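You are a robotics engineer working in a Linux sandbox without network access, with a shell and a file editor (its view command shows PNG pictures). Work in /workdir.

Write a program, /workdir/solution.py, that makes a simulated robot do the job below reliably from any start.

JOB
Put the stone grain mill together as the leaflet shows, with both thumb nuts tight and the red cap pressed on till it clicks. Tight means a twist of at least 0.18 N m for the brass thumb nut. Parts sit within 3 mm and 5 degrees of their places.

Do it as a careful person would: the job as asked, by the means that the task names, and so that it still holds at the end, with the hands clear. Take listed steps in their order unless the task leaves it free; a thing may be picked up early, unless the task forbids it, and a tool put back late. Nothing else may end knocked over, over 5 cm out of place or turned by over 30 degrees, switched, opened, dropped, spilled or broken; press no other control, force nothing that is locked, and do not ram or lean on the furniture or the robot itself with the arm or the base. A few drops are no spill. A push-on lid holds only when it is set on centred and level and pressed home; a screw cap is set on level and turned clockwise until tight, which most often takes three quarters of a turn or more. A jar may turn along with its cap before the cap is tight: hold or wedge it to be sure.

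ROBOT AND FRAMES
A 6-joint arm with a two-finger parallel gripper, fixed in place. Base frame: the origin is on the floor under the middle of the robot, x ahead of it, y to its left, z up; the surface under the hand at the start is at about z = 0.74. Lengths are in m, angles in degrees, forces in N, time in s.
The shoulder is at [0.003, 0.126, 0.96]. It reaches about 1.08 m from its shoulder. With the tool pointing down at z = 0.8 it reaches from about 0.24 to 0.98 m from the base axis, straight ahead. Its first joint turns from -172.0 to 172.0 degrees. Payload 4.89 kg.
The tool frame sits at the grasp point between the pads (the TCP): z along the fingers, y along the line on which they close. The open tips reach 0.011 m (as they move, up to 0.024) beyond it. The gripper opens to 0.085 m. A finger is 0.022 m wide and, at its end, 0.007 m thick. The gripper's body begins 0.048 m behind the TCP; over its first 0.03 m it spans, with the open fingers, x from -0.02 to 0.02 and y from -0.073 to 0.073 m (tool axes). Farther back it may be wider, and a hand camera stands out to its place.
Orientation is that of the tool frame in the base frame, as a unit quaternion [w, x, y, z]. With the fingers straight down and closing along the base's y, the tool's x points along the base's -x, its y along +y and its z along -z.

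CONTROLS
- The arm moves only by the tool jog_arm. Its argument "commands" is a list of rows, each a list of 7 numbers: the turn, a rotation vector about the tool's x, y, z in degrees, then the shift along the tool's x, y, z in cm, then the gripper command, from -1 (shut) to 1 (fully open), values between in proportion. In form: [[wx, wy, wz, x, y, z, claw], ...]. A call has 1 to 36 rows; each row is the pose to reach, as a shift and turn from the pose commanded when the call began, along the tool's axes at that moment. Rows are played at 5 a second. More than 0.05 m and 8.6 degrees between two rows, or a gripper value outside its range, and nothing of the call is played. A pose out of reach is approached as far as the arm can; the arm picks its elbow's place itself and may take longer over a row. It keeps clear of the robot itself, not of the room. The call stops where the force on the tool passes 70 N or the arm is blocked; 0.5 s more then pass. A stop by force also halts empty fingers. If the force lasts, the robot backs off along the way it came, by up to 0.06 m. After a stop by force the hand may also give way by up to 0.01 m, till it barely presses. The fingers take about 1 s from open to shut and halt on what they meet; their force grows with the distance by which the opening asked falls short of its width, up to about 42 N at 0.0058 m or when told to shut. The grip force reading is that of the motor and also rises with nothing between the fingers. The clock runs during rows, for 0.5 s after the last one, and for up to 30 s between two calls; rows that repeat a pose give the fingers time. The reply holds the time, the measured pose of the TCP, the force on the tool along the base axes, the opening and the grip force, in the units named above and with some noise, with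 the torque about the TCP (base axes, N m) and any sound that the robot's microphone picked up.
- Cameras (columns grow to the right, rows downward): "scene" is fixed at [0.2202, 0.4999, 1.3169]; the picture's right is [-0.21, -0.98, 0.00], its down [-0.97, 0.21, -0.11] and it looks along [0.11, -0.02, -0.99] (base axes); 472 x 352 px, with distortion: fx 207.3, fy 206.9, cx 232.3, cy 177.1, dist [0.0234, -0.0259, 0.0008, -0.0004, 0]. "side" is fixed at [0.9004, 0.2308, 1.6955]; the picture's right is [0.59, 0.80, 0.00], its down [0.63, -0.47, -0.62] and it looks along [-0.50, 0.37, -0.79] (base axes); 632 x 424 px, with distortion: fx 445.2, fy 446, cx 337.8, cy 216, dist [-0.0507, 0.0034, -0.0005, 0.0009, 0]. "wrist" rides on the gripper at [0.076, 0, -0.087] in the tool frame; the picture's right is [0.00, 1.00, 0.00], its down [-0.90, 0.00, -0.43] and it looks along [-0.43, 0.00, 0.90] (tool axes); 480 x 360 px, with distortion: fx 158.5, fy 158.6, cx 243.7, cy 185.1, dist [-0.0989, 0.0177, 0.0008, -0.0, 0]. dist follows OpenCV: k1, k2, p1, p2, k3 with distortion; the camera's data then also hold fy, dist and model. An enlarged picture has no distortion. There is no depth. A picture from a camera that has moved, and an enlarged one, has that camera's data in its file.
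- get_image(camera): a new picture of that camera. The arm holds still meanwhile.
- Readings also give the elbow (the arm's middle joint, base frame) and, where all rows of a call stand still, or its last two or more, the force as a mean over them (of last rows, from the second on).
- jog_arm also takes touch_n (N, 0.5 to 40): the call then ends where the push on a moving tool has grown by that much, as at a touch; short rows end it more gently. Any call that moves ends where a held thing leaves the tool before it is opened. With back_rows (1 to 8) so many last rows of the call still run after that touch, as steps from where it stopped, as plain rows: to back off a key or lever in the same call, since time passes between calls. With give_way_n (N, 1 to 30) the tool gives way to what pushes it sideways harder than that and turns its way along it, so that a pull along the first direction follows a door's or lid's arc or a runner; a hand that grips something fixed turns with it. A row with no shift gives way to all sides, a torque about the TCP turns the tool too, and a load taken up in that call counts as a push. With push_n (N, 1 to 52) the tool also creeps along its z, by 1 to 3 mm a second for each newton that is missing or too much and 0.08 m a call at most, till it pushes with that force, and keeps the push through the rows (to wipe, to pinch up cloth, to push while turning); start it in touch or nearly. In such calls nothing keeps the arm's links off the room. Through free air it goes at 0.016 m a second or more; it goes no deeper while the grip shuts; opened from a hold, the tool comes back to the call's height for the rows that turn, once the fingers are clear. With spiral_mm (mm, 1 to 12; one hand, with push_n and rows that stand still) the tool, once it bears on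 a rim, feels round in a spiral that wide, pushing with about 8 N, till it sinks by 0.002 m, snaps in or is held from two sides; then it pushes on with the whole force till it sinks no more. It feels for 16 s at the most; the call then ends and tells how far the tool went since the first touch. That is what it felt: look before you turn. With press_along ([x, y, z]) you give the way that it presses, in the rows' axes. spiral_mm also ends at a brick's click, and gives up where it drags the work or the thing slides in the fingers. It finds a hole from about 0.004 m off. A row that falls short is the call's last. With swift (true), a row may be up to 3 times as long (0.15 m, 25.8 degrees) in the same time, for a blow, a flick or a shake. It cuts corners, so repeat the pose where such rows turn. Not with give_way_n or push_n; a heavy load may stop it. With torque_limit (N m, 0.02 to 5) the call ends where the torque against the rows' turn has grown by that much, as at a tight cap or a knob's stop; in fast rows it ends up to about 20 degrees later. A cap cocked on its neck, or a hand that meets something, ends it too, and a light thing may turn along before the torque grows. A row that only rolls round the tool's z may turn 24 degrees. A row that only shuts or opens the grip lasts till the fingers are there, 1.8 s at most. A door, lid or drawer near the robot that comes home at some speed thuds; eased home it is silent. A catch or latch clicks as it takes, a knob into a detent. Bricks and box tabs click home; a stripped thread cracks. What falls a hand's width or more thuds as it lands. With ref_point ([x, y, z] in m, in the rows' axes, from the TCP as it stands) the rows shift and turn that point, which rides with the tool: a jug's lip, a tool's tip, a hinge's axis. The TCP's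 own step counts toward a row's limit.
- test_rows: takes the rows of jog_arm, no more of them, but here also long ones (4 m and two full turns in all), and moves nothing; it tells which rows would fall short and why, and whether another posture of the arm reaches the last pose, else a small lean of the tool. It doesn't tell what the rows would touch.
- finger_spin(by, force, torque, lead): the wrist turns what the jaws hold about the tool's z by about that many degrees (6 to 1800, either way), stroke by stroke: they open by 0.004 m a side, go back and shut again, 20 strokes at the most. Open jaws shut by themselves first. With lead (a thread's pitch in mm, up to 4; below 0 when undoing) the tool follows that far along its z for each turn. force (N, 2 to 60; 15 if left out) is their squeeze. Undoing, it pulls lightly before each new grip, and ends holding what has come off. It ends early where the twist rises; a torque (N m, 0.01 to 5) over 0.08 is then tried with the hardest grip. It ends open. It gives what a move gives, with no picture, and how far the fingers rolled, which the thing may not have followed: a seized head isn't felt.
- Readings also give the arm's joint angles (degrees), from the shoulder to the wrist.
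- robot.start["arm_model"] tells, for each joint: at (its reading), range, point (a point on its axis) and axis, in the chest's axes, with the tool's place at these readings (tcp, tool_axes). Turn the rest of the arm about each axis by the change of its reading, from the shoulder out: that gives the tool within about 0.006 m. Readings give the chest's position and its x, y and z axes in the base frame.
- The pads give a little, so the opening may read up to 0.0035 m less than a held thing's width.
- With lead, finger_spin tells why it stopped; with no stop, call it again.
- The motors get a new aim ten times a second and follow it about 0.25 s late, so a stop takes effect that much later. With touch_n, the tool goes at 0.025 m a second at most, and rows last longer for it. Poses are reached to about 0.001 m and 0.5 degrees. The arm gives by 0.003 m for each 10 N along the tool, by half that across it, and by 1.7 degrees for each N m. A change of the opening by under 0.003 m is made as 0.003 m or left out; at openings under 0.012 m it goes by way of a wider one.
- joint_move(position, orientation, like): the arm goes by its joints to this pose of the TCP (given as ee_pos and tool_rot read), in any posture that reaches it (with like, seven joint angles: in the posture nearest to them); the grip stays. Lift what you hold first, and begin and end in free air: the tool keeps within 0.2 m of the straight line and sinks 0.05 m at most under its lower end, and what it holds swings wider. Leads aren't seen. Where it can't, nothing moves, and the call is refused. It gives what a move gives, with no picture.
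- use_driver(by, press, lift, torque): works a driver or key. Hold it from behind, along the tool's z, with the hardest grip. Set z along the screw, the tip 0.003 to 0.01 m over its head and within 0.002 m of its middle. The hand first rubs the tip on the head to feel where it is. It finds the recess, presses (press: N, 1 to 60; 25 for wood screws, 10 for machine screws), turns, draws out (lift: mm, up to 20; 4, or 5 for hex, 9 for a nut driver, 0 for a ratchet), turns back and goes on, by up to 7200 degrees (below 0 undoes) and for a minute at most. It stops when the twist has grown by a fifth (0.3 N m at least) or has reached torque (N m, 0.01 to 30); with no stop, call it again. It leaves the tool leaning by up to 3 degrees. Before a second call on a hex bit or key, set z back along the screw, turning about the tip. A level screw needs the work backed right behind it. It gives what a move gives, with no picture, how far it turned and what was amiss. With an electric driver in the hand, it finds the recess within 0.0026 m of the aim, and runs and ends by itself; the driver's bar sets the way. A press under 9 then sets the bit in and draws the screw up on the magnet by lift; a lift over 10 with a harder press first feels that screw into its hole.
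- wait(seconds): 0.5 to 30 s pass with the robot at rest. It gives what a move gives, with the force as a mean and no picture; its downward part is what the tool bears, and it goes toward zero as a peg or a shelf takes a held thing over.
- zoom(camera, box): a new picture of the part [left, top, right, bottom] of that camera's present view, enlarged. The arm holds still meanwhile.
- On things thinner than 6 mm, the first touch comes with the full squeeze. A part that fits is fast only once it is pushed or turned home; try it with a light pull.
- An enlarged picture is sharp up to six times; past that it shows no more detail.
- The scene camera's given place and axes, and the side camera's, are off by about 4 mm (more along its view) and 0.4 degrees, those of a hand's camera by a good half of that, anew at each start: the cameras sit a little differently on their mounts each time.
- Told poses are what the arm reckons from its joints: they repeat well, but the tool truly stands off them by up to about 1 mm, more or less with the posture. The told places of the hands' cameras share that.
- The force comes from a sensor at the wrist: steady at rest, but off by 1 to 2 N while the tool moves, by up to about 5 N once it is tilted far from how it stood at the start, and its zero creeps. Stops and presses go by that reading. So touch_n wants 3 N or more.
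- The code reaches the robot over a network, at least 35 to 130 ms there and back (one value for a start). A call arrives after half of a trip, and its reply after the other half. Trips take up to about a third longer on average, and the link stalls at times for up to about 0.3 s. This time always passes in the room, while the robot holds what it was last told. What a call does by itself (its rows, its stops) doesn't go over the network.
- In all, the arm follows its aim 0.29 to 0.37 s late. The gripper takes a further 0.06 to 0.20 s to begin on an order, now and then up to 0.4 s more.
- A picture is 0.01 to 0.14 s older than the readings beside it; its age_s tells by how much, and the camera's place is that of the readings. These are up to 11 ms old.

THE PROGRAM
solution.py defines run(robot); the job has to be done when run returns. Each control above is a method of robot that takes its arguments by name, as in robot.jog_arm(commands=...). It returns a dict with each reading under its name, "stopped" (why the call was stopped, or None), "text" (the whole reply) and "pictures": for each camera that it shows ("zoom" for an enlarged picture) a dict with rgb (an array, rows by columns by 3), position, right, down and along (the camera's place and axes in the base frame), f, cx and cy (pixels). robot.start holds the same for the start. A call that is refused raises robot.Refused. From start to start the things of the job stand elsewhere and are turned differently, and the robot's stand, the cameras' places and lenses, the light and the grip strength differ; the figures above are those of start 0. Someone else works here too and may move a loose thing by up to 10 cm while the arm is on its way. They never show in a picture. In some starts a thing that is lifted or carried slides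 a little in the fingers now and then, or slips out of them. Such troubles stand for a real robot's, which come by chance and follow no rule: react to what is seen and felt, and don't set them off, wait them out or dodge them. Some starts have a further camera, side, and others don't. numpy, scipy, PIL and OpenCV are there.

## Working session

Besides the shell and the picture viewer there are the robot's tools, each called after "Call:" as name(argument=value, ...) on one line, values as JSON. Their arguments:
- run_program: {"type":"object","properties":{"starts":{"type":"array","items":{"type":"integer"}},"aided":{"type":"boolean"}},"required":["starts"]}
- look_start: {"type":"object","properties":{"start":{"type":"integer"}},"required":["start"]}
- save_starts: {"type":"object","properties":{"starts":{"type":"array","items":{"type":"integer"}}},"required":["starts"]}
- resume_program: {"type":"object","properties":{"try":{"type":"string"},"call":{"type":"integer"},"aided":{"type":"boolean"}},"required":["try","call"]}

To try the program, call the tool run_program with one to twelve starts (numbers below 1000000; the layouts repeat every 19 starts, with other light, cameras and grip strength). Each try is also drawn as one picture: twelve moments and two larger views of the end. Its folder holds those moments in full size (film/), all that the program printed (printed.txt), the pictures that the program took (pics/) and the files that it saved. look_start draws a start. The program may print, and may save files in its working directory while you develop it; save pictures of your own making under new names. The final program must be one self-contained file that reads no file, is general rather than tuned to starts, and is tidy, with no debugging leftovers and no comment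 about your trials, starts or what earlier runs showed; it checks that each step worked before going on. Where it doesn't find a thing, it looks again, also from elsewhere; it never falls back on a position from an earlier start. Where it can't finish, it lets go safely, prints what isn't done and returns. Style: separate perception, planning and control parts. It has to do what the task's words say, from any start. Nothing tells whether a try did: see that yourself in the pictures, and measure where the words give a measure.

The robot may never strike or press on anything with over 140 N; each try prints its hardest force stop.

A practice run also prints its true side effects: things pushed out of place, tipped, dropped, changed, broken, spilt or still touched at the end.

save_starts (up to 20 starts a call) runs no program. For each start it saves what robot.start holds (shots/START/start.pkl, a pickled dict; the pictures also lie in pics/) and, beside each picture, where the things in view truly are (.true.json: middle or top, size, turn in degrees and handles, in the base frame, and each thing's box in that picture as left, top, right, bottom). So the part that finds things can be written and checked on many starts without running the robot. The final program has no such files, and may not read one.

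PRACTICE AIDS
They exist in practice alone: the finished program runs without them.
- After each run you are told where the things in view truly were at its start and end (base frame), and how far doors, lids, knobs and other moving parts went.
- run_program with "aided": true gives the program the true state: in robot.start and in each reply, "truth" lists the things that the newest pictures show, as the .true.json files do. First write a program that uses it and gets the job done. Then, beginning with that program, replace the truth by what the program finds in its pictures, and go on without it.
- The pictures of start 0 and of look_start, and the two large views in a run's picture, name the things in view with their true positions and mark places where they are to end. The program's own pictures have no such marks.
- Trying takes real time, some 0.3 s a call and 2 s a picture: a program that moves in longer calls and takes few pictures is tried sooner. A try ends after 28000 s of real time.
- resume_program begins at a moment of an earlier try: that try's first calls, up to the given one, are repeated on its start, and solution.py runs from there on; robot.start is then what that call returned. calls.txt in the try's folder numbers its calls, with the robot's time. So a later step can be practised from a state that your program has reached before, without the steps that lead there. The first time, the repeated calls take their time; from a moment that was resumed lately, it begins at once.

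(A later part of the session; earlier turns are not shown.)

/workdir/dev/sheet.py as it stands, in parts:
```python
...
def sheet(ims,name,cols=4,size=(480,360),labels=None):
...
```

View /workdir/m2.png

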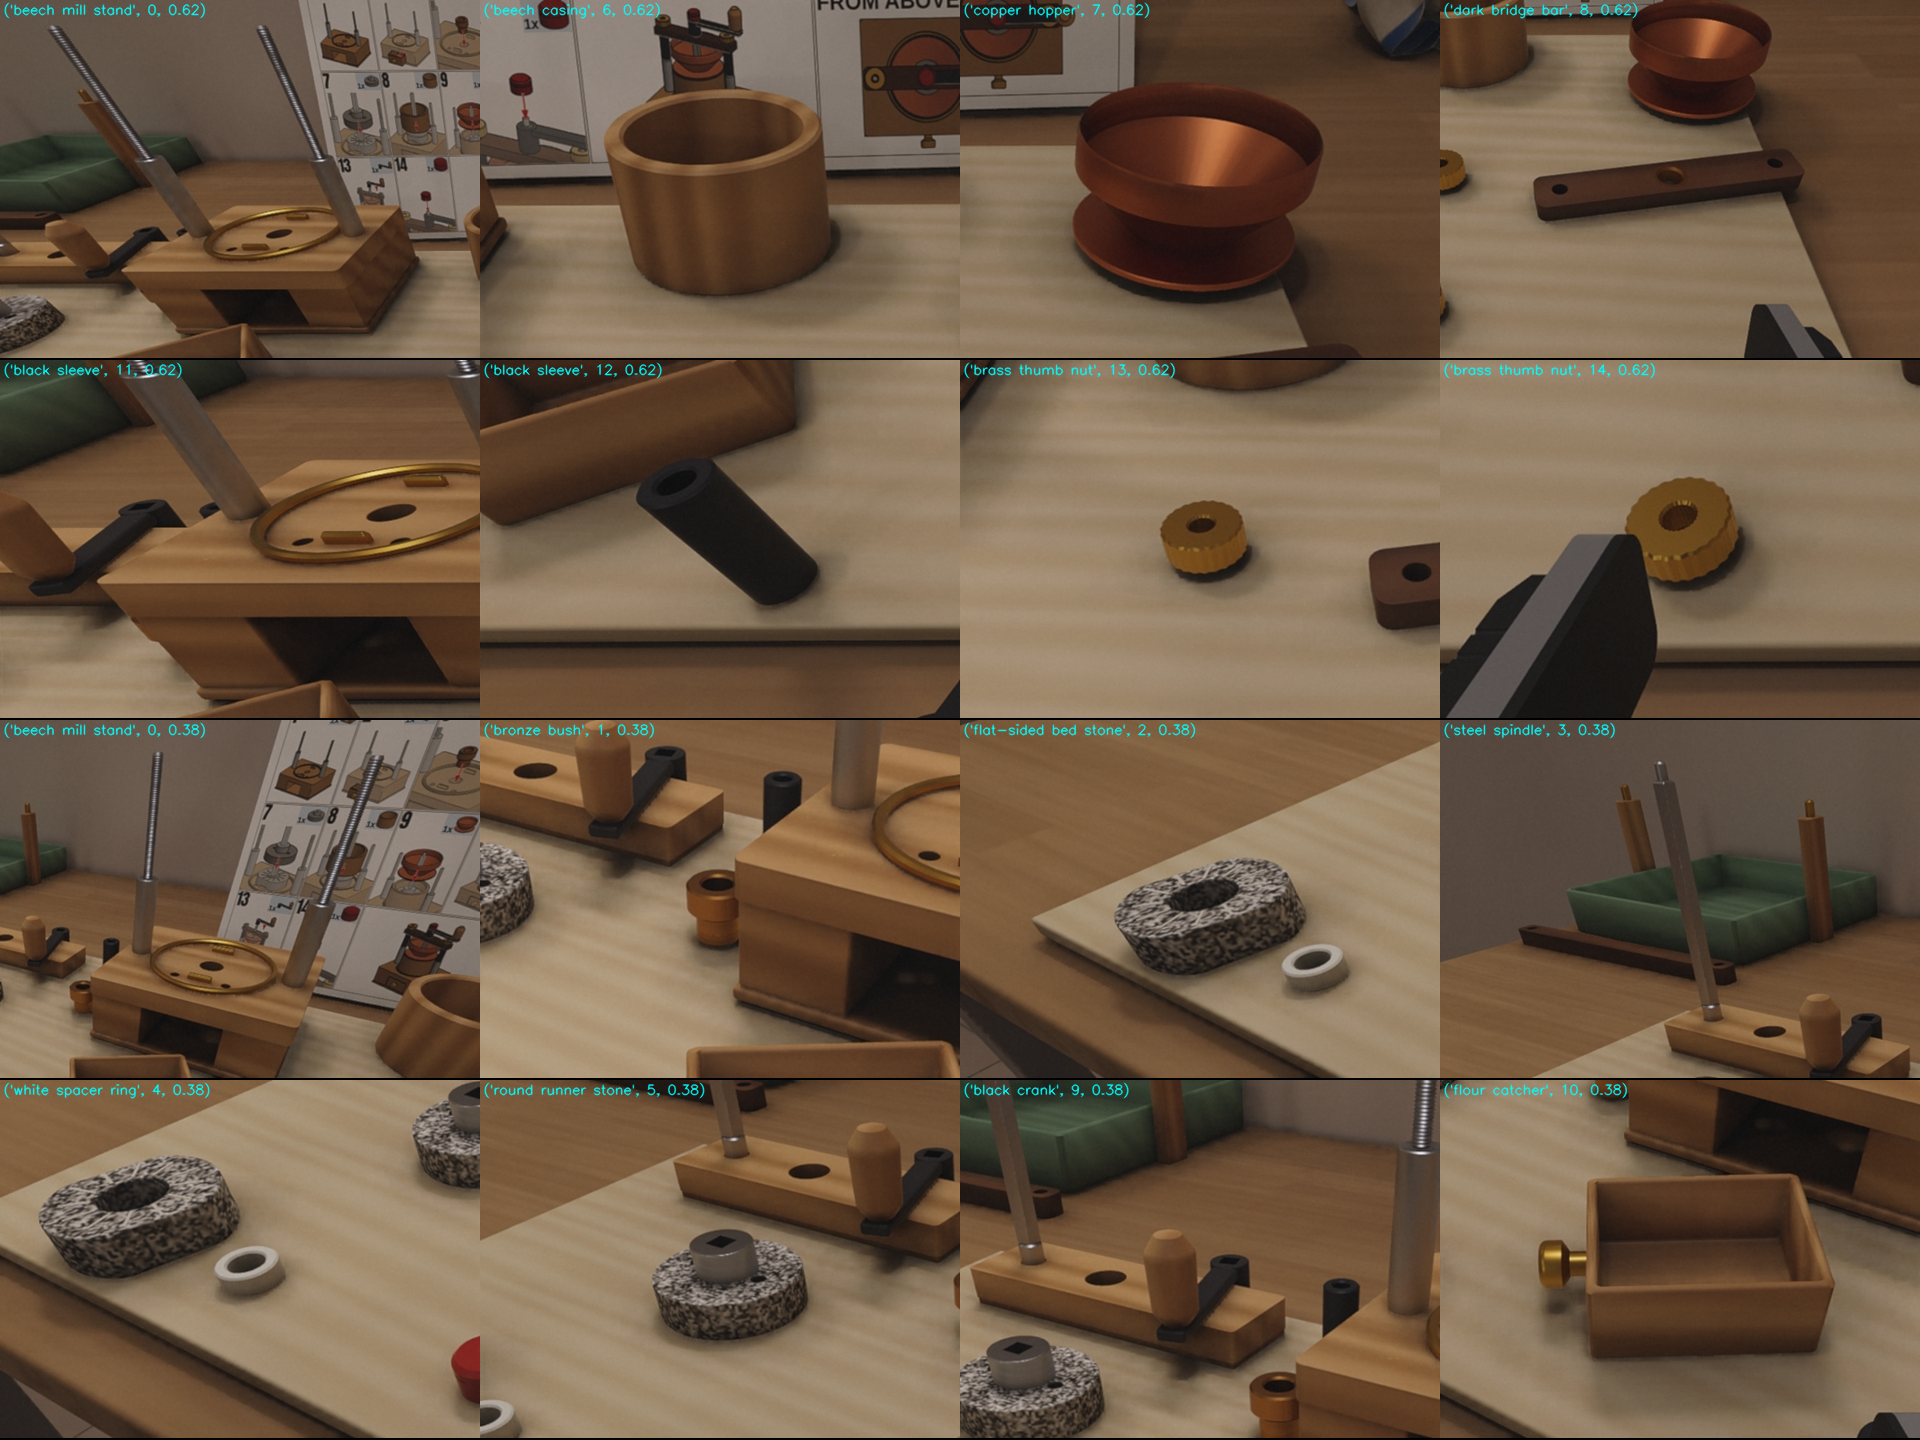

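View /workdir/m3.png

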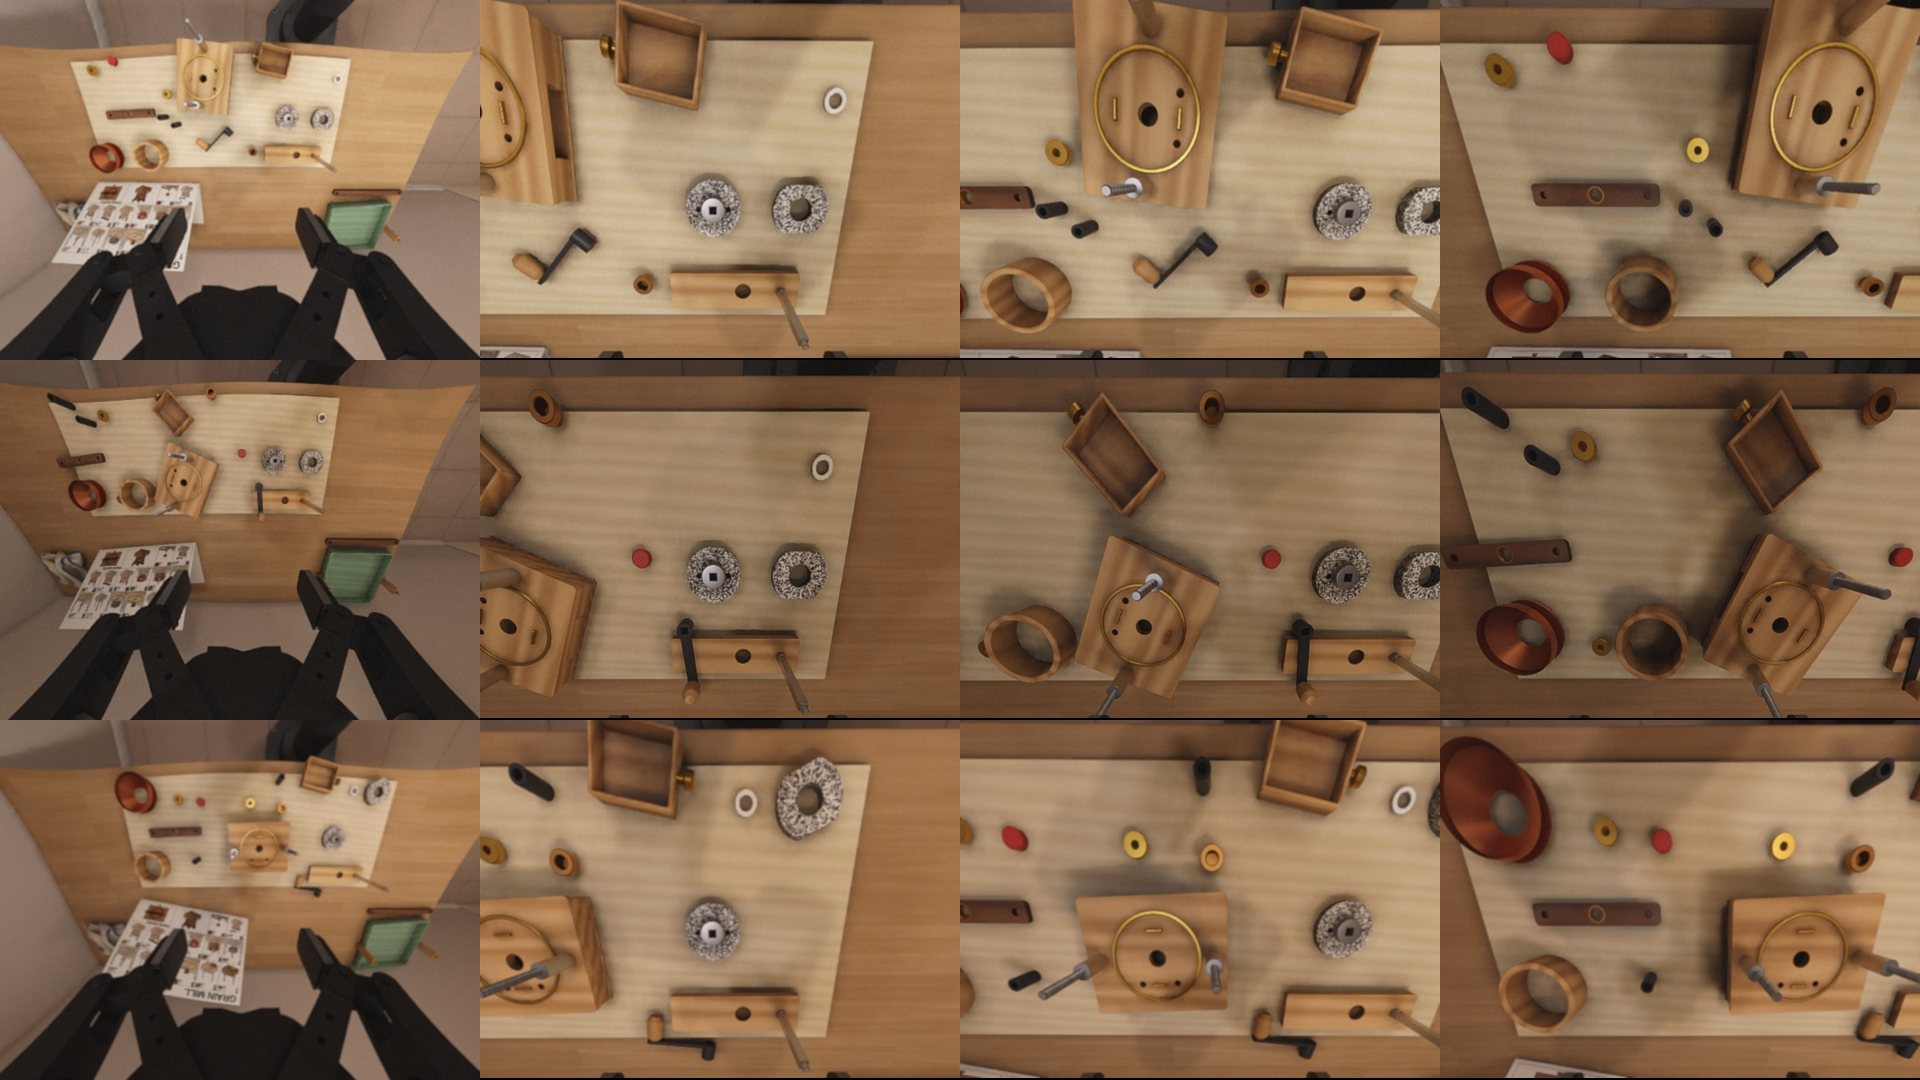

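```bash
mkdir -p /workdir/src; cd /workdir
cat > src/a_geometry.py <<'EOF'
# ======================================================================================
# Geometry: poses and simple solids
# ======================================================================================

MM = 1e-3
UP = np.array([0.0, 0.0, 1.0])


def shift(x=0.0, y=0.0, z=0.0):
    pose = np.eye(4)
    pose[:3, 3] = x, y, z
    return pose


def turn(axis, degrees):
    pose = np.eye(4)
    pose[:3, :3] = Rotation.from_euler(axis, degrees, degrees=True).as_matrix()
    return pose


def nudge(step):
    """The pose given by three shifts (m) and a rotation vector (rad)."""
    pose = shift(*step[:3])
    pose[:3, :3] = Rotation.from_rotvec(step[3:]).as_matrix()
    return pose


def step_between(first, second):
    """Shift (m) and rotation vector (rad) that lead from one pose to another, in the axes of the first."""
    change = inv(first) @ second
    return np.r_[change[:3, 3], Rotation.from_matrix(change[:3, :3]).as_rotvec()]


def carry(pose, points):
    """Points, given in the frame of a pose (or of a stack of poses), in the frame outside it."""
    return points @ np.swapaxes(pose[..., :3, :3], -1, -2) + (pose[:3, 3] if pose.ndim == 2 else pose[:, None, :3, 3])


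def unit(vectors):
    return vectors / np.maximum(norm(vectors, axis=-1, keepdims=True), 1e-12)


def heading(pose):
    return float(np.degrees(np.arctan2(pose[1, 0], pose[0, 0])))


def angle_between(first, second):
    return float(np.degrees(np.arccos(np.clip(unit(first) @ unit(second), -1, 1))))


def spaced(first, last, gap):
    """Evenly spread values from first to last, no further apart than the gap."""
    return np.linspace(first, last, int(np.ceil(norm(np.subtract(last, first)) / gap - 1e-9)) + 1)


class Block:
    """A box, given by its spans along x, y and z in mm."""

    def __init__(self, x, y, z, at=np.eye(4)):
        spans = np.array([x, y, z], float) * MM
        self.at = at @ shift(*spans.mean(axis=1))
        self.back = inv(self.at)
        self.half = np.abs(spans[:, 1] - spans[:, 0]) / 2

    def distance(self, points):
        over = np.abs(carry(self.back, points)) - self.half
        return norm(np.maximum(over, 0), axis=-1) + np.minimum(over.max(axis=-1), 0)

    def skin(self, gap):
        grid = np.stack(np.meshgrid(*[spaced(-half, half, gap) for half in self.half]), -1).reshape(-1, 3)
        return carry(self.at, grid[(np.abs(grid) > self.half - 1e-9).any(axis=1)])


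class Round:
    """A rod, tube or funnel along z, in mm; a radius is one value or a pair for the lower and upper end."""

    def __init__(self, z, outer, inner=0.0, at=np.eye(4)):
        self.z = np.array(z, float) * MM
        self.outer = np.broadcast_to(outer, 2) * MM
        self.inner = np.broadcast_to(inner, 2) * MM
        self.at, self.back = at, inv(at)
        self.slant = np.cos(np.arctan2(np.ptp(self.outer), np.ptp(self.z)))

    def distance(self, points):
        local = carry(self.back, points)
        radius, height = np.hypot(local[..., 0], local[..., 1]), local[..., 2]
        across = radius - np.interp(height, self.z, self.outer)
        if self.inner.any():
            across = np.maximum(across, np.interp(height, self.z, self.inner) - radius)
        across *= self.slant
        along = np.maximum(self.z[0] - height, height - self.z[1])
        return np.hypot(np.maximum(across, 0), np.maximum(along, 0)) + np.minimum(np.maximum(across, along), 0)

    def skin(self, gap):
        rings = []
        for radius, height in spaced([self.outer[0], self.z[0]], [self.outer[1], self.z[1]], gap):
            angles = spaced(0, 2 * np.pi, min(gap / radius, 0.8))[:-1]
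            rings.append(np.c_[radius * np.cos(angles), radius * np.sin(angles), np.full(len(angles), height)])
        return carry(self.at, np.vstack(rings))


class Body:
    """Solids that move as one."""

    def __init__(self, solids, gap=5 * MM):
        self.solids = solids
        self.skin = np.vstack([solid.skin(gap) for solid in solids])
        self.low, self.high = self.skin.min(axis=0), self.skin.max(axis=0)
        self.middle = (self.low + self.high) / 2
        self.radius = norm(self.skin - self.middle, axis=1).max()

    def distance(self, points, matters=0.03):
        """Distance to the body, negative inside; beyond `matters` only a lower bound."""
        result = norm(np.maximum(np.abs(points - self.middle) - (self.high - self.middle), 0), axis=-1)
        near = result < matters
        if near.any():
            result[near] = np.min([solid.distance(points[near]) for solid in self.solids], axis=0)
        return result

    def hides(self, points, eye):
        """Which of the points the body hides from the eye."""
        rays = unit(eye - points)
        ends = norm(eye - points, axis=1)
        towards = np.sum((self.middle - points) * rays, axis=1)
        hidden = np.zeros(len(points), bool)
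        gone = np.maximum(towards - self.radius, 1.2 * MM)
        ends = np.minimum(ends, towards + self.radius)
        live = np.flatnonzero(norm(points + towards[:, None] * rays - self.middle, axis=1) < self.radius)
        while len(live):
            gap = self.distance(points[live] + gone[live, None] * rays[live], matters=4 * MM)
            hidden[live] = gap < -0.25 * MM
            gone[live] += np.maximum(gap, np.minimum(0.7 * MM + 0.06 * gone[live], 3 * MM))
            live = live[~hidden[live] & (gone[live] < ends[live])]
        return hidden


EOF
cat > src/0_head.py <<'EOF'
"""Puts the stone grain mill together, step by step as its leaflet shows."""
from functools import lru_cache

import cv2
import numpy as np
from numpy.linalg import inv, norm
from scipy.spatial.transform import Rotation

EOF
cat > dev/kin.py <<'EOF'
class Kinematics:
    """The arm's joints: the base turn, three parallel joints, and the two joints of the wrist."""

    def __init__(self, start):
        model = start["arm_model"]
        used = [0, 1, 3, 4, 5, 6]
        points, axes = np.array(model["point"])[used], np.array(model["axis"])[used]
        across = axes[1]
        in_plane = points - np.outer(points @ across, across)
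        self.root = points[0] + np.array(start["chest position"])
        self.upper, self.fore, _, self.wrist = norm(np.diff(in_plane[1:], axis=0), axis=1)
        self.aside = (points[4] - points[0]) @ across
        self.tool = norm(np.array(model["tcp"]) - points[5])
        self.limits = np.array(model["range"])[used]

    @staticmethod
    def _axes(base):
        zero = np.zeros_like(base)
        return np.stack([np.cos(base), np.sin(base), zero], -1), np.stack([-np.sin(base), np.cos(base), zero], -1)

    def chain(self, joints):
        """Tool poses and the corners of the arm (shoulder, elbow, three of the wrist) for rows of joint angles."""
        base, lift, elbow, pitch, swing, roll = np.radians(joints).T
        out, side = self._axes(base)

        def leaning(angle):
            return np.sin(angle)[:, None] * out + np.cos(angle)[:, None] * UP

        corners = [self.root + self.upper * leaning(lift)]
        corners.append(corners[-1] + self.fore * leaning(lift + elbow))
        corners.append(corners[-1] + self.aside * side)
        link = leaning(lift + elbow - pitch + np.pi / 2)
        corners.append(corners[-1] + self.wrist * link)
        z = np.cos(swing)[:, None] * side + np.sin(swing)[:, None] * leaning(lift + elbow - pitch + np.pi)
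        x = -np.cos(roll)[:, None] * link - np.sin(roll)[:, None] * np.cross(z, link)
        poses = np.tile(np.eye(4), (len(base), 1, 1))
        poses[:, :3] = np.stack([x, np.cross(z, x), z, corners[-1] + self.tool * z], -1)
        upper_arm = [self.root + self.aside * side, corners[0] + self.aside * side]
        return poses, np.stack(upper_arm + corners, 1)

    def solve(self, poses):
        """Joint angles (elbow up) for a stack of tool poses; NaN where out of reach."""
        x, z = poses[:, :3, 0], poses[:, :3, 2]
        centre = poses[:, :3, 3] - self.tool * z - self.root
        with np.errstate(invalid="ignore"):
            base = np.arctan2(centre[:, 1], centre[:, 0]) - np.arcsin(self.aside / np.hypot(centre[:, 0], centre[:, 1]))
            out, side = self._axes(base)
            swing = np.arccos(np.sum(z * side, axis=1))
            slope = np.pi / 2 - np.arctan2(np.sum(z * out, axis=1), -z[:, 2])
            link = np.sin(slope)[:, None] * out + np.cos(slope)[:, None] * UP
            centre = centre - self.wrist * link
            ahead, above = np.sum(centre * out, axis=1), centre[:, 2]
            elbow = np.arccos((ahead ** 2 + above ** 2 - self.upper ** 2 - self.fore ** 2) / (2 * self.upper * self.fore))
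        lift = np.arctan2(ahead, above) - np.arctan2(self.fore * np.sin(elbow), self.upper + self.fore * np.cos(elbow))
        roll = np.arctan2(-np.sum(x * np.cross(z, link), axis=1), -np.sum(x * link, axis=1))
        return np.degrees(np.stack([base, lift, elbow, lift + elbow + np.pi / 2 - slope, swing, roll], -1))
EOF
cat > dev/t_kin.py <<'EOF'
import pickle
for f in ('src/0_head.py','src/a_geometry.py','dev/kin.py'): exec(open(f).read())
np.set_printoptions(precision=4,suppress=True,linewidth=200)
for s in (0,5,7):
    st=pickle.load(open(f'shots/{s}/start.pkl','rb'));K=Kinematics(st);print(K.root,K.upper,K.fore,K.wrist,K.aside,K.tool)
for q,p in (([38.4, 36.3, 65.5, 117.7, 70.9, -49.0],[0.55, 0.6605, 1.0299]),([-9.5, 34.1, 112.7, 123.2, 22.0, 64.5],[0.6207, 0.2694, 0.8606]),([-8.2, 21.3, 125.3, 86.9, 42.6, 23.3],[0.3803, 0.2692, 0.8598])):
    T,c=K.chain(np.array([q]));print(T[0,:3,3]-p,Rotation.from_matrix(T[0,:3,:3]).as_quat(),K.solve(T)-q)
EOF
python3 dev/t_kin.py
```

```text
[0.0599 0.     0.96  ] 0.4250404170534036 0.39197503523650545 0.14141585784749908 0.13401891000000002 0.14200014084500057
[0.06   0.0001 0.96  ] 0.42498857062051515 0.3920139792941746 0.14143202927095758 0.13401278 0.142100035186484
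[0.0601 0.     0.96  ] 0.4250275957560833 0.3920484916066964 0.1413890768020722 0.13400283999999998 0.14210045742361282
[ 0.0313 -0.0171  0.1021] [ 0.6913 -0.6902 -0.151  -0.151 ] [[ 0.  0.  0.  0.  0. -0.]]
[ 0.0368 -0.0999  0.0179] [ 0.5797  0.5793  0.4072 -0.4031] [[ 0.  0.  0.  0. -0.  0.]]
[ 0.0687 -0.0842 -0.0017] [ 0.4081  0.7101  0.2857 -0.4976] [[-0. -0.  0. -0. -0. -0.]]
```

```bash
cd /workdir; python3 - <<'EOF'
s=open('dev/kin.py').read()
s=s.replace("""        in_plane = points - np.outer(points @ across, across)
""","")
s=s.replace("""        self.upper, self.fore, _, self.wrist = norm(np.diff(in_plane[1:], axis=0), axis=1)
""","""        self.upper, self.fore = norm(np.cross(np.diff(points[1:4], axis=0), across), axis=1)
        self.wrist = abs((points[5] - points[4]) @ axes[4])
""")
s=s.replace("""norm(np.array(model["tcp"]) - points[5])""","""(np.array(model["tcp"]) - points[4]) @ axes[5]""")
open('dev/kin.py','w').write(s)
EOF
python3 dev/t_kin.py
cat > dev/x3.py <<'EOF'
import pickle,time
np.set_printoptions(precision=4,suppress=True,linewidth=200)
def pose_of(r):
    T=shift(*r['ee_pos']);q=r['tool_rot'];T[:3,:3]=Rotation.from_quat([q[1],q[2],q[3],q[0]]).as_matrix();return T
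def tool(p,yaw,tilt=0): return shift(*p)@turn('z',yaw)@turn('y',180+tilt)
class A:
    def __init__(s,robot): s.robot=robot;s.r=robot.start;s.K=Kinematics(robot.start);s.g=1
    @property
    def T(s): return pose_of(s.r)
    def play(s,poses,hold=2,**kw):
        poses=list(poses)
        while poses:
            ch,poses=poses[:33],poses[33:]
            rows=[]
            for P in ch:
                d=step_between(s.T,P);rows.append(list(np.degrees(d[3:]))+list(d[:3]*100)+[s.g])
            s.r=s.robot.jog_arm(commands=rows+rows[-1:]*hold,**kw)
            if s.r['stopped']: print('STOP',s.r['stopped']);return
    def line(s,P,**kw):
        d=step_between(s.T,P);n=int(max(norm(d[:3])/0.04,np.degrees(norm(d[3:]))/7))+1
        T=s.T;s.play([T@nudge(d*k/n) for k in range(1,n+1)],**kw)
    def joint(s,P):
        q0=s.K.solve(s.T[None])[0];q1=s.K.solve(P[None])[0]
        for n in range(1,200):
            Ts=s.K.chain(np.linspace(q0,q1,n+1))[0]
            D=np.array([step_between(a,b) for a,b in zip(Ts,Ts[1:])])
            if norm(D[:,:3],axis=1).max()<0.04 and np.degrees(norm(D[:,3:],axis=1)).max()<7:break
        s.play(Ts[1:])
    def pic(s,r,cam='zoom'): return dict(r['pictures'][cam],T=s.T)
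    def zoom(s,X,rad):
        w=s.robot.start['pictures']['wrist'];M=s.T@inv(pose_of(s.robot.start))
        d=carry(inv(M),np.array(X))-w['position'];z=d@w['along'];x,y=d@w['right']/z,d@w['down']/z
        r2=x*x+y*y;k=1+w['dist'][0]*r2+w['dist'][1]*r2*r2
        c=[x*k*w['f']+w['cx'],y*k*w['f']+w['cy']];h=max(rad/z*w['f'],30)
        return s.pic(s.robot.zoom(camera='wrist',box=[int(max(0,c[0]-h*4/3)),int(max(0,c[1]-h)),int(min(480,c[0]+h*4/3)),int(min(360,c[1]+h))]))
def run(robot):
    a=A(robot);T=robot.start['truth'];D={'truth':T,'start':{k:v for k,v in robot.start.items()}}
    # the hand, seen by the scene camera
    sc=robot.start['pictures']['scene'];H=[]
    c=sc['position']+sc['along']*0.42;c[2]=1.05
    print(c)
    a.line(shift(z=1.08-a.T[2,3])@a.T)
    for yaw,g in ((0,1),(90,1),(90,-1),(-90,-0.3)):
        a.g=g;a.joint(tool([0.52,0.2,1.04],yaw));a.line(a.T,hold=5)
        d=a.T[:3,3]+[0,0,0.08]-sc['position'];z=d@sc['along'];u,v=d@sc['right']/z*sc['f']+sc['cx'],d@sc['down']/z*sc['f']+sc['cy']
        H.append(a.pic(robot.zoom(camera='scene',box=[int(max(u-64,0)),int(max(v-48,0)),int(u+64),int(v+48)])));H[-1]['w']=a.r['grip_width'];print(a.r['grip_width'],a.r['grip_force'])
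    D['hand']=H;a.g=1
    # convergence
    P=tool([0.45,0.45,1.06],70,20);a.joint(P)
    for i in range(4):
        print('err',step_between(a.T,P)*[1e3,1e3,1e3,57,57,57],a.r.get('mean force'),a.r['ft_torque']);a.line(P)
    V={}
    for i,t in enumerate(T):
        c=np.array(t['centre']);rad=max(t['size'])*0.55+0.004
        az=np.degrees(np.arctan2(c[1],c[0]-0.06))
        views=[(0,25),(100,5),(-100,5),(0,-20),(160,0),(-45,-15),(45,-15)]
        if t['name']=='beech mill stand': views+= [(0,0),(60,0),(-60,0),(120,0),(-120,0),(-160,0),(90,30),(-90,30)];c[2]=0.83;rad=0.09
        for yaw,tilt in views:
            P=tool([0,0,0],az+yaw,tilt);al=P[:3,:3]@unit(np.array([-0.35,0,0.9]))
            for dist in np.arange(0.17,0.5,0.01):
                P[:3,3]=c-al*dist-P[:3,:3]@[0.076,0,-0.087]
                tall=[x for x in T if x['foot_top_z'][1]>0.9 and norm(np.array(x['centre'][:2])-P[:2,3])<0.25]
                if P[2,3]>(0.99 if tall else 0.9):break
            q=a.K.solve(P[None])[0]
            if np.isnan(q).any() or q[2]<15 or abs(q[5])>170 or q[2]>150: continue
            U=shift(z=max(0,1.02-P[2,3]))@P
            if np.isnan(a.K.solve(U[None])).any():continue
            a.joint(U);a.line(P,hold=4)
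            V.setdefault((t['name'],i),[]).append(a.zoom(c,rad))
            a.line(U,hold=0)
    D['views']=V;print({k:len(v) for k,v in V.items()})
    pickle.dump(D,open('data.pkl','wb'))
EOF
cat src/0_head.py src/a_geometry.py dev/kin.py dev/x3.py > solution.py
```

```text
[0.0599 0.     0.96  ] 0.4250503904652973 0.3919842328227979 0.10001458 0.13401891000000002 0.241977
[0.06   0.0001 0.96  ] 0.42498335596660136 0.39200916925313883 0.10005380999999998 0.13401278 0.24206095000000002
[0.0601 0.     0.96  ] 0.4250301990391061 0.39205089289635364 0.09998499 0.13400283999999998 0.24207120000000001
[ 0.0001 -0.0001 -0.0001] [ 0.6913 -0.6902 -0.151  -0.151 ] [[-0.  0.  0. -0.  0. -0.]]
[-0.0001  0.0002  0.0002] [ 0.5797  0.5793  0.4072 -0.4031] [[ 0.  0.  0.  0. -0.  0.]]
[ 0.0007 -0.     -0.0001] [ 0.4081  0.7101  0.2857 -0.4976] [[-0.  0.  0.  0.  0. -0.]]
```

Call:
run_program(starts=[4], aided=true)

```text
start 4: the program ran to its end; ended at 665 s after 376 calls; force stops 0; side effects: none; picture: runs/007_start4/film.png
truly, at the start (base frame, m): beech mill stand middle [0.482, 0.404, 0.851], turned -97.0 degrees; bronze bush middle [0.345, 0.61, 0.765], turned 87.0 degrees; flat-sided bed stone middle [0.125, 0.505, 0.762], turned 0.0 degrees; steel spindle middle [0.142, 0.62, 0.84], turned 0.0 degrees; white spacer ring middle [0.096, 0.386, 0.756], turned 110.0 degrees; round runner stone middle [0.24, 0.505, 0.768], turned 0.0 degrees; beech casing middle [0.683, 0.616, 0.781], turned -122.0 degrees; copper hopper middle [0.85, 0.622, 0.778], turned -92.0 degrees; dark bridge bar middle [0.74, 0.485, 0.758], turned 0.0 degrees; black crank middle [0.471, 0.565, 0.764], turned 45.0 degrees; flour catcher middle [0.302, 0.352, 0.77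], turned 79.0 degrees; black sleeve middle [0.622, 0.499, 0.777], turned -71.0 degrees; black sleeve middle [0.584, 0.523, 0.777], turned -8.0 degrees; brass thumb nut middle [0.829, 0.357, 0.759], turned -81.0 degrees; brass thumb nut middle [0.607, 0.434, 0.759], turned -89.0 degrees; red spindle cap middle [0.759, 0.337, 0.759], turned 27.0 degrees
truly, at the end (base frame, m): beech mill stand middle [0.482, 0.404, 0.851], turned -97.0 degrees; bronze bush middle [0.345, 0.61, 0.765], turned 87.0 degrees; flat-sided bed stone middle [0.125, 0.505, 0.762], turned 0.0 degrees; steel spindle middle [0.142, 0.62, 0.84], turned 0.0 degrees; white spacer ring middle [0.096, 0.386, 0.756], turned 110.0 degrees; round runner stone middle [0.24, 0.505, 0.768], turned 0.0 degrees; beech casing middle [0.683, 0.616, 0.781], turned -122.0 degrees; copper hopper middle [0.85, 0.622, 0.778], turned -92.0 degrees; dark bridge bar middle [0.74, 0.485, 0.758], turned 0.0 degrees; black crank middle [0.471, 0.565, 0.764], turned 45.0 degrees; flour catcher middle [0.302, 0.352, 0.77], turned 79.0 degrees; black sleeve middle [0.622, 0.499, 0.777], turned -71.0 degrees; black sleeve middle [0.584, 0.523, 0.777], turned -8.0 degrees; brass thumb nut middle [0.829, 0.357, 0.759], turned -81.0 degrees; brass thumb nut middle [0.607, 0.434, 0.759], turned -89.0 degrees; red spindle cap middle [0.759, 0.337, 0.759], turned 27.0 degrees
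[0.401  0.4173 1.05  ]
0.0852 0.0
0.0852 0.1
0.0 23.2
0.03 0.0
err [ 0.4619  0.273  -0.0461 -0.1157  0.095  -0.0268] [0.4, 0.48, 0.19] [-0.01, 0.03, -0.07]
err [-0.369   0.675  -0.1351 -0.1157  0.095  -0.0268] [0.47, 0.47, 0.18] [0.0, 0.0, -0.08]
err [ 0.5015 -0.4874 -0.03   -0.1157  0.095  -0.0268] [0.57, 0.36, 0.27] [-0.01, 0.07, -0.08]
err [-0.2868 -0.2719 -0.4288  0.1835 -0.5489 -0.0025] [0.6, 0.21, 0.21] [-0.03, 0.12, -0.11]
{('beech mill stand', 0): 14, ('bronze bush', 1): 6, ('flat-sided bed stone', 2): 6, ('steel spindle', 3): 6, ('white spacer ring', 4): 5, ('round runner stone', 5): 6, ('beech casing', 6): 3, ('copper hopper', 7): 1, ('dark bridge bar', 8): 6, ('black crank', 9): 5, ('flour catcher', 10): 5, ('black sleeve', 11): 5, ('black sleeve', 12): 5, ('brass thumb nut', 13): 6, ('brass thumb nut', 14): 5, ('red spindle cap', 15): 5}
```

```bash
cd /workdir; cat > dev/t_hand.py <<'EOF'
import pickle,sys
sys.path.insert(0,'dev');from sheet import *
for f in ('src/0_head.py','src/a_geometry.py','dev/kin.py'): exec(open(f).read())
D=pickle.load(open('runs/007_start4/data.pkl','rb'))
ims=[]
for p in D['hand']:
    im=cv2.resize(np.clip(255*(p['rgb']/255.)**0.6,0,255).astype('u1'),None,fx=2,fy=2,interpolation=cv2.INTER_CUBIC)
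    def pr(X):
        d=carry(p['T'],np.array(X,float)*MM)-p['position'];z=d@p['along'];return tuple(int(v) for v in (2*(d@p['right']/z*p['f']+p['cx']),2*(d@p['down']/z*p['f']+p['cy'])))
    for z in range(-180,30,20):
        for x in range(-40,121,20):
            if abs(heading(p['T']))<45 or abs(heading(p['T']))>135 or x==0: pass
            cv2.circle(im,pr([x,0,z]),2,(255,255,0) if x and z else (255,0,0),-1)
    cv2.circle(im,pr([76,0,-87]),3,(0,255,0),-1)
    ims.append(im)
sheet(ims,'m1.png',cols=2,size=(800,600))
EOF
python3 dev/t_hand.py
```

```text
(no output)
```

View /workdir/m1.png

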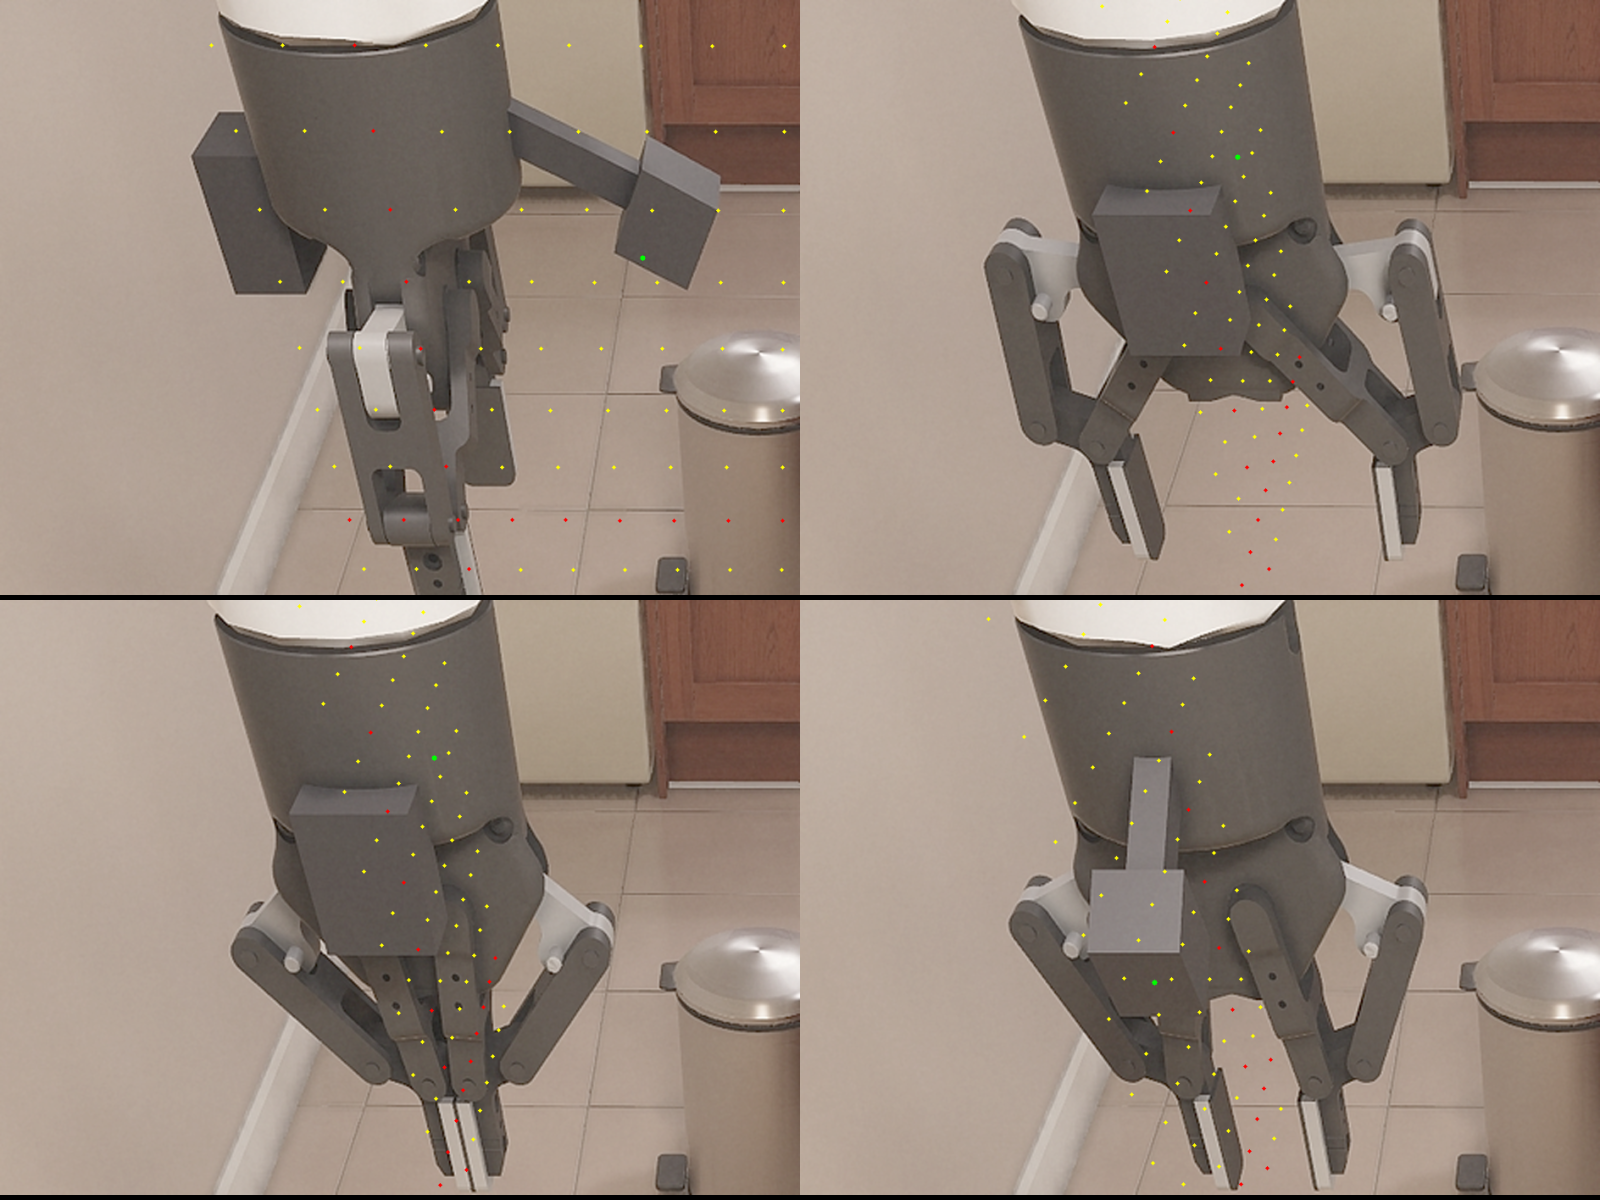

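```bash
cd /workdir; sed -n '1,/^def run/p' dev/x3.py | head -n -1 > dev/alib.py; cat > dev/x4.py <<'EOF'
def run(robot):
    a=A(robot)
    P=tool([0.2,0.42,1.0],70,0);a.joint(P)
    def e(tag): print(tag,np.round(step_between(P,a.T)*[1e3,1e3,1e3,57,57,57],2),a.r.get('mean force'),a.r['t'])
    e('arrive')
    for i in range(3): a.r=robot.wait(seconds=0.5);e('wait')
    for i in range(3): a.r=robot.jog_arm(commands=[[0,0,0,0,0,0,1]]);e('zero')
    for i in range(3): a.r=robot.jog_arm(commands=[[0,0,0,0,0,0,1]]*4);e('zero4')
    for i in range(6): a.r=robot.jog_arm(commands=[[0,0,0,0.03,0,0,1]]*2);e('x+.3')
    for i in range(2): a.r=robot.wait(seconds=1);e('wait')
    for i in range(4): a.r=robot.jog_arm(commands=[[0,0,0,-0.03,0,0,1]]*2);e('x-.3')
    for i in range(3): a.r=robot.jog_arm(commands=[[0,0,0,0,0,0.2*k,1] for k in range(1,6)]);e('z+10')
    for i in range(3): a.r=robot.jog_arm(commands=[[0,0,0,0,0,0.2*k,1] for k in range(1,6)],touch_n=4);e('z+10t')
    for i in range(2): a.r=robot.wait(seconds=1);e('wait')
    a.g=-1;a.line(tool([0.2,0.42,0.80],70,0),hold=6);print(a.r['text'])
    P=a.T
    a.r=robot.jog_arm(commands=[[0,0,0,0,0,0.2*k,-1] for k in range(1,20)],touch_n=4);print(a.r['text'].split('joint')[0],a.r['stopped'])
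    for i in range(2): a.r=robot.wait(seconds=1);e('wait')
    for i in range(2): a.r=robot.jog_arm(commands=[[0,0,0,0,0,0,-1]]*3);e('zero')
    for i in range(3): a.r=robot.jog_arm(commands=[[0,0,0,0,0,0.1,-1]]*3);e('z+1')
    for i in range(5): a.r=robot.jog_arm(commands=[[0,0,0,0,0,-0.1,-1]]*3);e('z-1')
    a.r=robot.jog_arm(commands=[[0,0,0,0,0,0.05*k,-1] for k in range(1,20)],touch_n=4);e('slow');print(a.r['ft_force'],a.r['ee_pos'])
    a.r=robot.wait(seconds=1);e('wait')
    a.r=robot.jog_arm(commands=[[0,0,0,0,0,-2,-1]]*3);e('z-20')
EOF
cat src/0_head.py src/a_geometry.py dev/kin.py dev/alib.py dev/x4.py > solution.py
```

```text
(no output)
```

Call:
run_program(starts=[0], aided=true)

```text
start 0: the program ran to its end; ended at 71 s after 47 calls; force stops 0; side effects: none; picture: runs/008_start0/film.png
truly, at the start (base frame, m): beech mill stand middle [0.369, 0.494, 0.851], turned 177.0 degrees; bronze bush middle [0.223, 0.62, 0.765], turned -113.0 degrees; flat-sided bed stone middle [-0.025, 0.505, 0.762], turned 0.0 degrees; steel spindle middle [-0.008, 0.62, 0.84], turned 0.0 degrees; white spacer ring middle [0.017, 0.368, 0.756], turned 167.0 degrees; round runner stone middle [0.09, 0.505, 0.768], turned 0.0 degrees; beech casing middle [0.52, 0.595, 0.781], turned 0.0 degrees; copper hopper middle [0.691, 0.593, 0.778], turned -80.0 degrees; dark bridge bar middle [0.547, 0.341, 0.758], turned 179.0 degrees; black crank middle [0.094, 0.62, 0.789], turned 0.0 degrees; flour catcher middle [0.216, 0.361, 0.77], turned 179.0 degrees; black sleeve middle [0.308, 0.382, 0.777], turned 83.0 degrees; black sleeve middle [0.388, 0.593, 0.777], turned 47.0 degrees; brass thumb nut middle [0.351, 0.353, 0.759], turned 159.0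 degrees; brass thumb nut middle [0.604, 0.499, 0.759], turned 165.0 degrees; red spindle cap middle [0.511, 0.4, 0.759], turned -58.0 degrees
truly, at the end (base frame, m): beech mill stand middle [0.369, 0.494, 0.851], turned 177.0 degrees; bronze bush middle [0.223, 0.62, 0.765], turned -113.0 degrees; flat-sided bed stone middle [-0.025, 0.505, 0.762], turned 0.0 degrees; steel spindle middle [-0.008, 0.62, 0.84], turned 0.0 degrees; white spacer ring middle [0.017, 0.368, 0.756], turned 167.0 degrees; round runner stone middle [0.09, 0.505, 0.768], turned 0.0 degrees; beech casing middle [0.52, 0.595, 0.781], turned 0.0 degrees; copper hopper middle [0.691, 0.593, 0.778], turned -80.0 degrees; dark bridge bar middle [0.547, 0.341, 0.758], turned 179.0 degrees; black crank middle [0.094, 0.62, 0.789], turned 0.0 degrees; flour catcher middle [0.217, 0.361, 0.77], turned 178.0 degrees; black sleeve middle [0.308, 0.382, 0.777], turned 83.0 degrees; black sleeve middle [0.388, 0.593, 0.777], turned 47.0 degrees; brass thumb nut middle [0.351, 0.353, 0.759], turned 159.0 degrees; brass thumb nut middle [0.604, 0.499, 0.759], turned 165.0 degrees; red spindle cap middle [0.511, 0.4, 0.759], turned -58.0 degrees
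2
x-.3 [ 1.33  0.15  0.1   0.03  0.16 -0.05] None 25.3
x-.3 [ 1.14  0.22 -0.    0.03  0.16 -0.05] None 26.5
x-.3 [ 1.14  0.22 -0.    0.03  0.16 -0.05] None 27.6
x-.3 [ 1.14  0.22 -0.    0.03  0.16 -0.05] None 28.8
z+10 [ 0.73  0.26 10.3   0.03  0.16 -0.05] None 30.5
z+10 [ 0.39  0.5  20.3  -0.    0.   -0.05] None 32.3
z+10 [ 0.77  0.36 30.    0.03  0.16 -0.05] None 34.0
z+10t [ 0.68  0.39 40.3   0.03  0.16 -0.05] None 35.8
z+10t [ 0.53 -0.3  49.9   0.03  0.16 -0.05] None 37.5
z+10t [ 0.56 -0.21 60.5   0.03  0.16 -0.05] None 39.3
wait [ 0.56 -0.21 60.4   0.03  0.16 -0.05] [-0.27, 0.08, -0.14] 40.9
wait [ 0.56 -0.21 60.4   0.03  0.16 -0.05] [-0.28, 0.08, -0.1] 42.4
t: 45.2
ee_pos: [0.1995, 0.4203, 0.8002]
tool_rot: [0.0, -0.574, 0.819, 0.002]
ft_force: [0.6, -0.8, -0.1]
mean force: [0.34, -0.31, -0.15]
ft_torque: [0.12, 0.08, 0.0]
grip_width: 0.0
grip_force: 31.9
joint angles: [53.9, 14.7, 0.0, 132.3, 147.2, 89.7, -16.1]
elbow: [0.118, 0.0911, 1.371]
joints allow a turn about the tool's z of: [190.0, -160.0]
chest position: [-0.0001, -0.0, 0.96]
chest axes: [[1.0, 0.0, 0.0], [0.0, 1.0, 0.0], [0.0, 0.0, 1.0]]
t: 48.6
ee_pos: [0.1996, 0.4207, 0.7758]
tool_rot: [0.0, -0.574, 0.819, 0.002]
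ft_force: [0.0, -0.2, 0.3]
ft_torque: [0.04, -0.01, 0.0]
grip_width: 0.0
grip_force: 32.0
 stopped in row 15: the force on the tool changed by as much as was asked; the commanded pose now lies on the row's line, as far along as the tool got
wait [-0.26 -0.07 24.4  -0.03 -0.16 -0.  ] [-0.08, -0.21, 0.02] 50.2
wait [-0.26 -0.07 24.4  -0.03 -0.16 -0.  ] [-0.08, -0.22, -0.01] 51.8
zero [-0.26 -0.07 24.4  -0.03 -0.16 -0.  ] [-0.12, -0.22, -0.03] 53.4
zero [-0.26 -0.07 24.4  -0.03 -0.16 -0.  ] [-0.11, -0.22, -0.03] 54.7
z+1 [-0.35 -0.04 24.5  -0.   -0.    0.  ] [-0.31, -0.41, 2.54] 56.0
z+1 [-0.35 -0.04 24.5  -0.   -0.    0.  ] [-0.6, -0.85, 5.5] 57.4
z+1 [-0.35 -0.04 24.5  -0.   -0.    0.  ] [-0.99, -1.29, 8.32] 58.7
z-1 [-0.35 -0.04 24.5  -0.   -0.    0.  ] [-0.69, -0.89, 5.8] 60.1
z-1 [-0.35 -0.04 24.5  -0.   -0.    0.  ] [-0.38, -0.53, 3.15] 61.4
z-1 [-0.35 -0.04 24.4  -0.   -0.    0.  ] [-0.05, -0.16, 0.34] 62.8
z-1 [-0.45 -0.   23.4  -0.   -0.    0.  ] [-0.32, -0.29, 0.19] 64.1
z-1 [-0.71 -0.12 22.5  -0.   -0.    0.  ] [-0.32, -0.43, -0.14] 65.5
slow [-0.54  0.03 24.4  -0.   -0.    0.  ] None 67.9
[-0.3, -0.8, 0.4] [0.1996, 0.4209, 0.7758]
wait [-0.54  0.03 24.4  -0.   -0.    0.  ] [-0.08, -0.49, 0.29] 69.4
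z-20 [-0.12 -0.07  4.6  -0.03 -0.16 -0.  ] [-0.16, -0.56, -0.12] 70.8
```

```bash
cd /workdir; head -20 runs/008_start0/printed.txt
```

```text
arrive [ 0.17  0.47 -0.2  -0.    0.   -0.05] [-0.37, -0.19, 0.01] 3.4
wait [ 0.23  0.34 -0.1   0.03  0.16 -0.05] [-0.05, -0.38, -0.02] 4.4
wait [ 0.23  0.34 -0.1   0.03  0.16 -0.05] [-0.05, -0.36, -0.06] 5.5
wait [ 0.23  0.34 -0.1   0.03  0.16 -0.05] [-0.04, -0.39, -0.02] 6.5
zero [ 0.23  0.34 -0.1   0.03  0.16 -0.05] [-0.05, -0.4, -0.05] 7.5
zero [ 0.23  0.34 -0.1   0.03  0.16 -0.05] [-0.03, -0.37, -0.11] 8.4
zero [ 0.23  0.34 -0.1   0.03  0.16 -0.05] [-0.01, -0.38, -0.05] 9.4
zero4 [ 0.23  0.34 -0.1   0.03  0.16 -0.05] [-0.01, -0.4, -0.09] 10.9
zero4 [ 0.23  0.34 -0.1   0.03  0.16 -0.05] [-0.01, -0.35, -0.1] 12.6
zero4 [ 0.23  0.34 -0.1   0.03  0.16 -0.05] [-0.03, -0.35, -0.07] 14.2
x+.3 [ 0.23  0.34 -0.1   0.03  0.16 -0.05] None 15.3
x+.3 [ 0.23  0.34 -0.1   0.03  0.16 -0.05] None 16.4
x+.3 [ 1.37  0.25 -0.    0.03  0.16 -0.05] None 17.6
x+.3 [ 1.27  0.28 -0.    0.03  0.16 -0.05] None 18.8
x+.3 [ 1.27  0.28 -0.    0.03  0.16 -0.05] None 19.9
x+.3 [ 2.    0.23 -0.2   0.03  0.16 -0.05] None 21.1
wait [ 2.    0.23 -0.2   0.03  0.16 -0.05] [0.1, -0.26, 0.04] 22.6
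wait [ 2.    0.23 -0.2   0.03  0.16 -0.05] [0.08, -0.29, 0.04] 24.2
x-.3 [ 1.33  0.15  0.1   0.03  0.16 -0.05] None 25.3
x-.3 [ 1.14  0.22 -0.    0.03  0.16 -0.05] None 26.5
```

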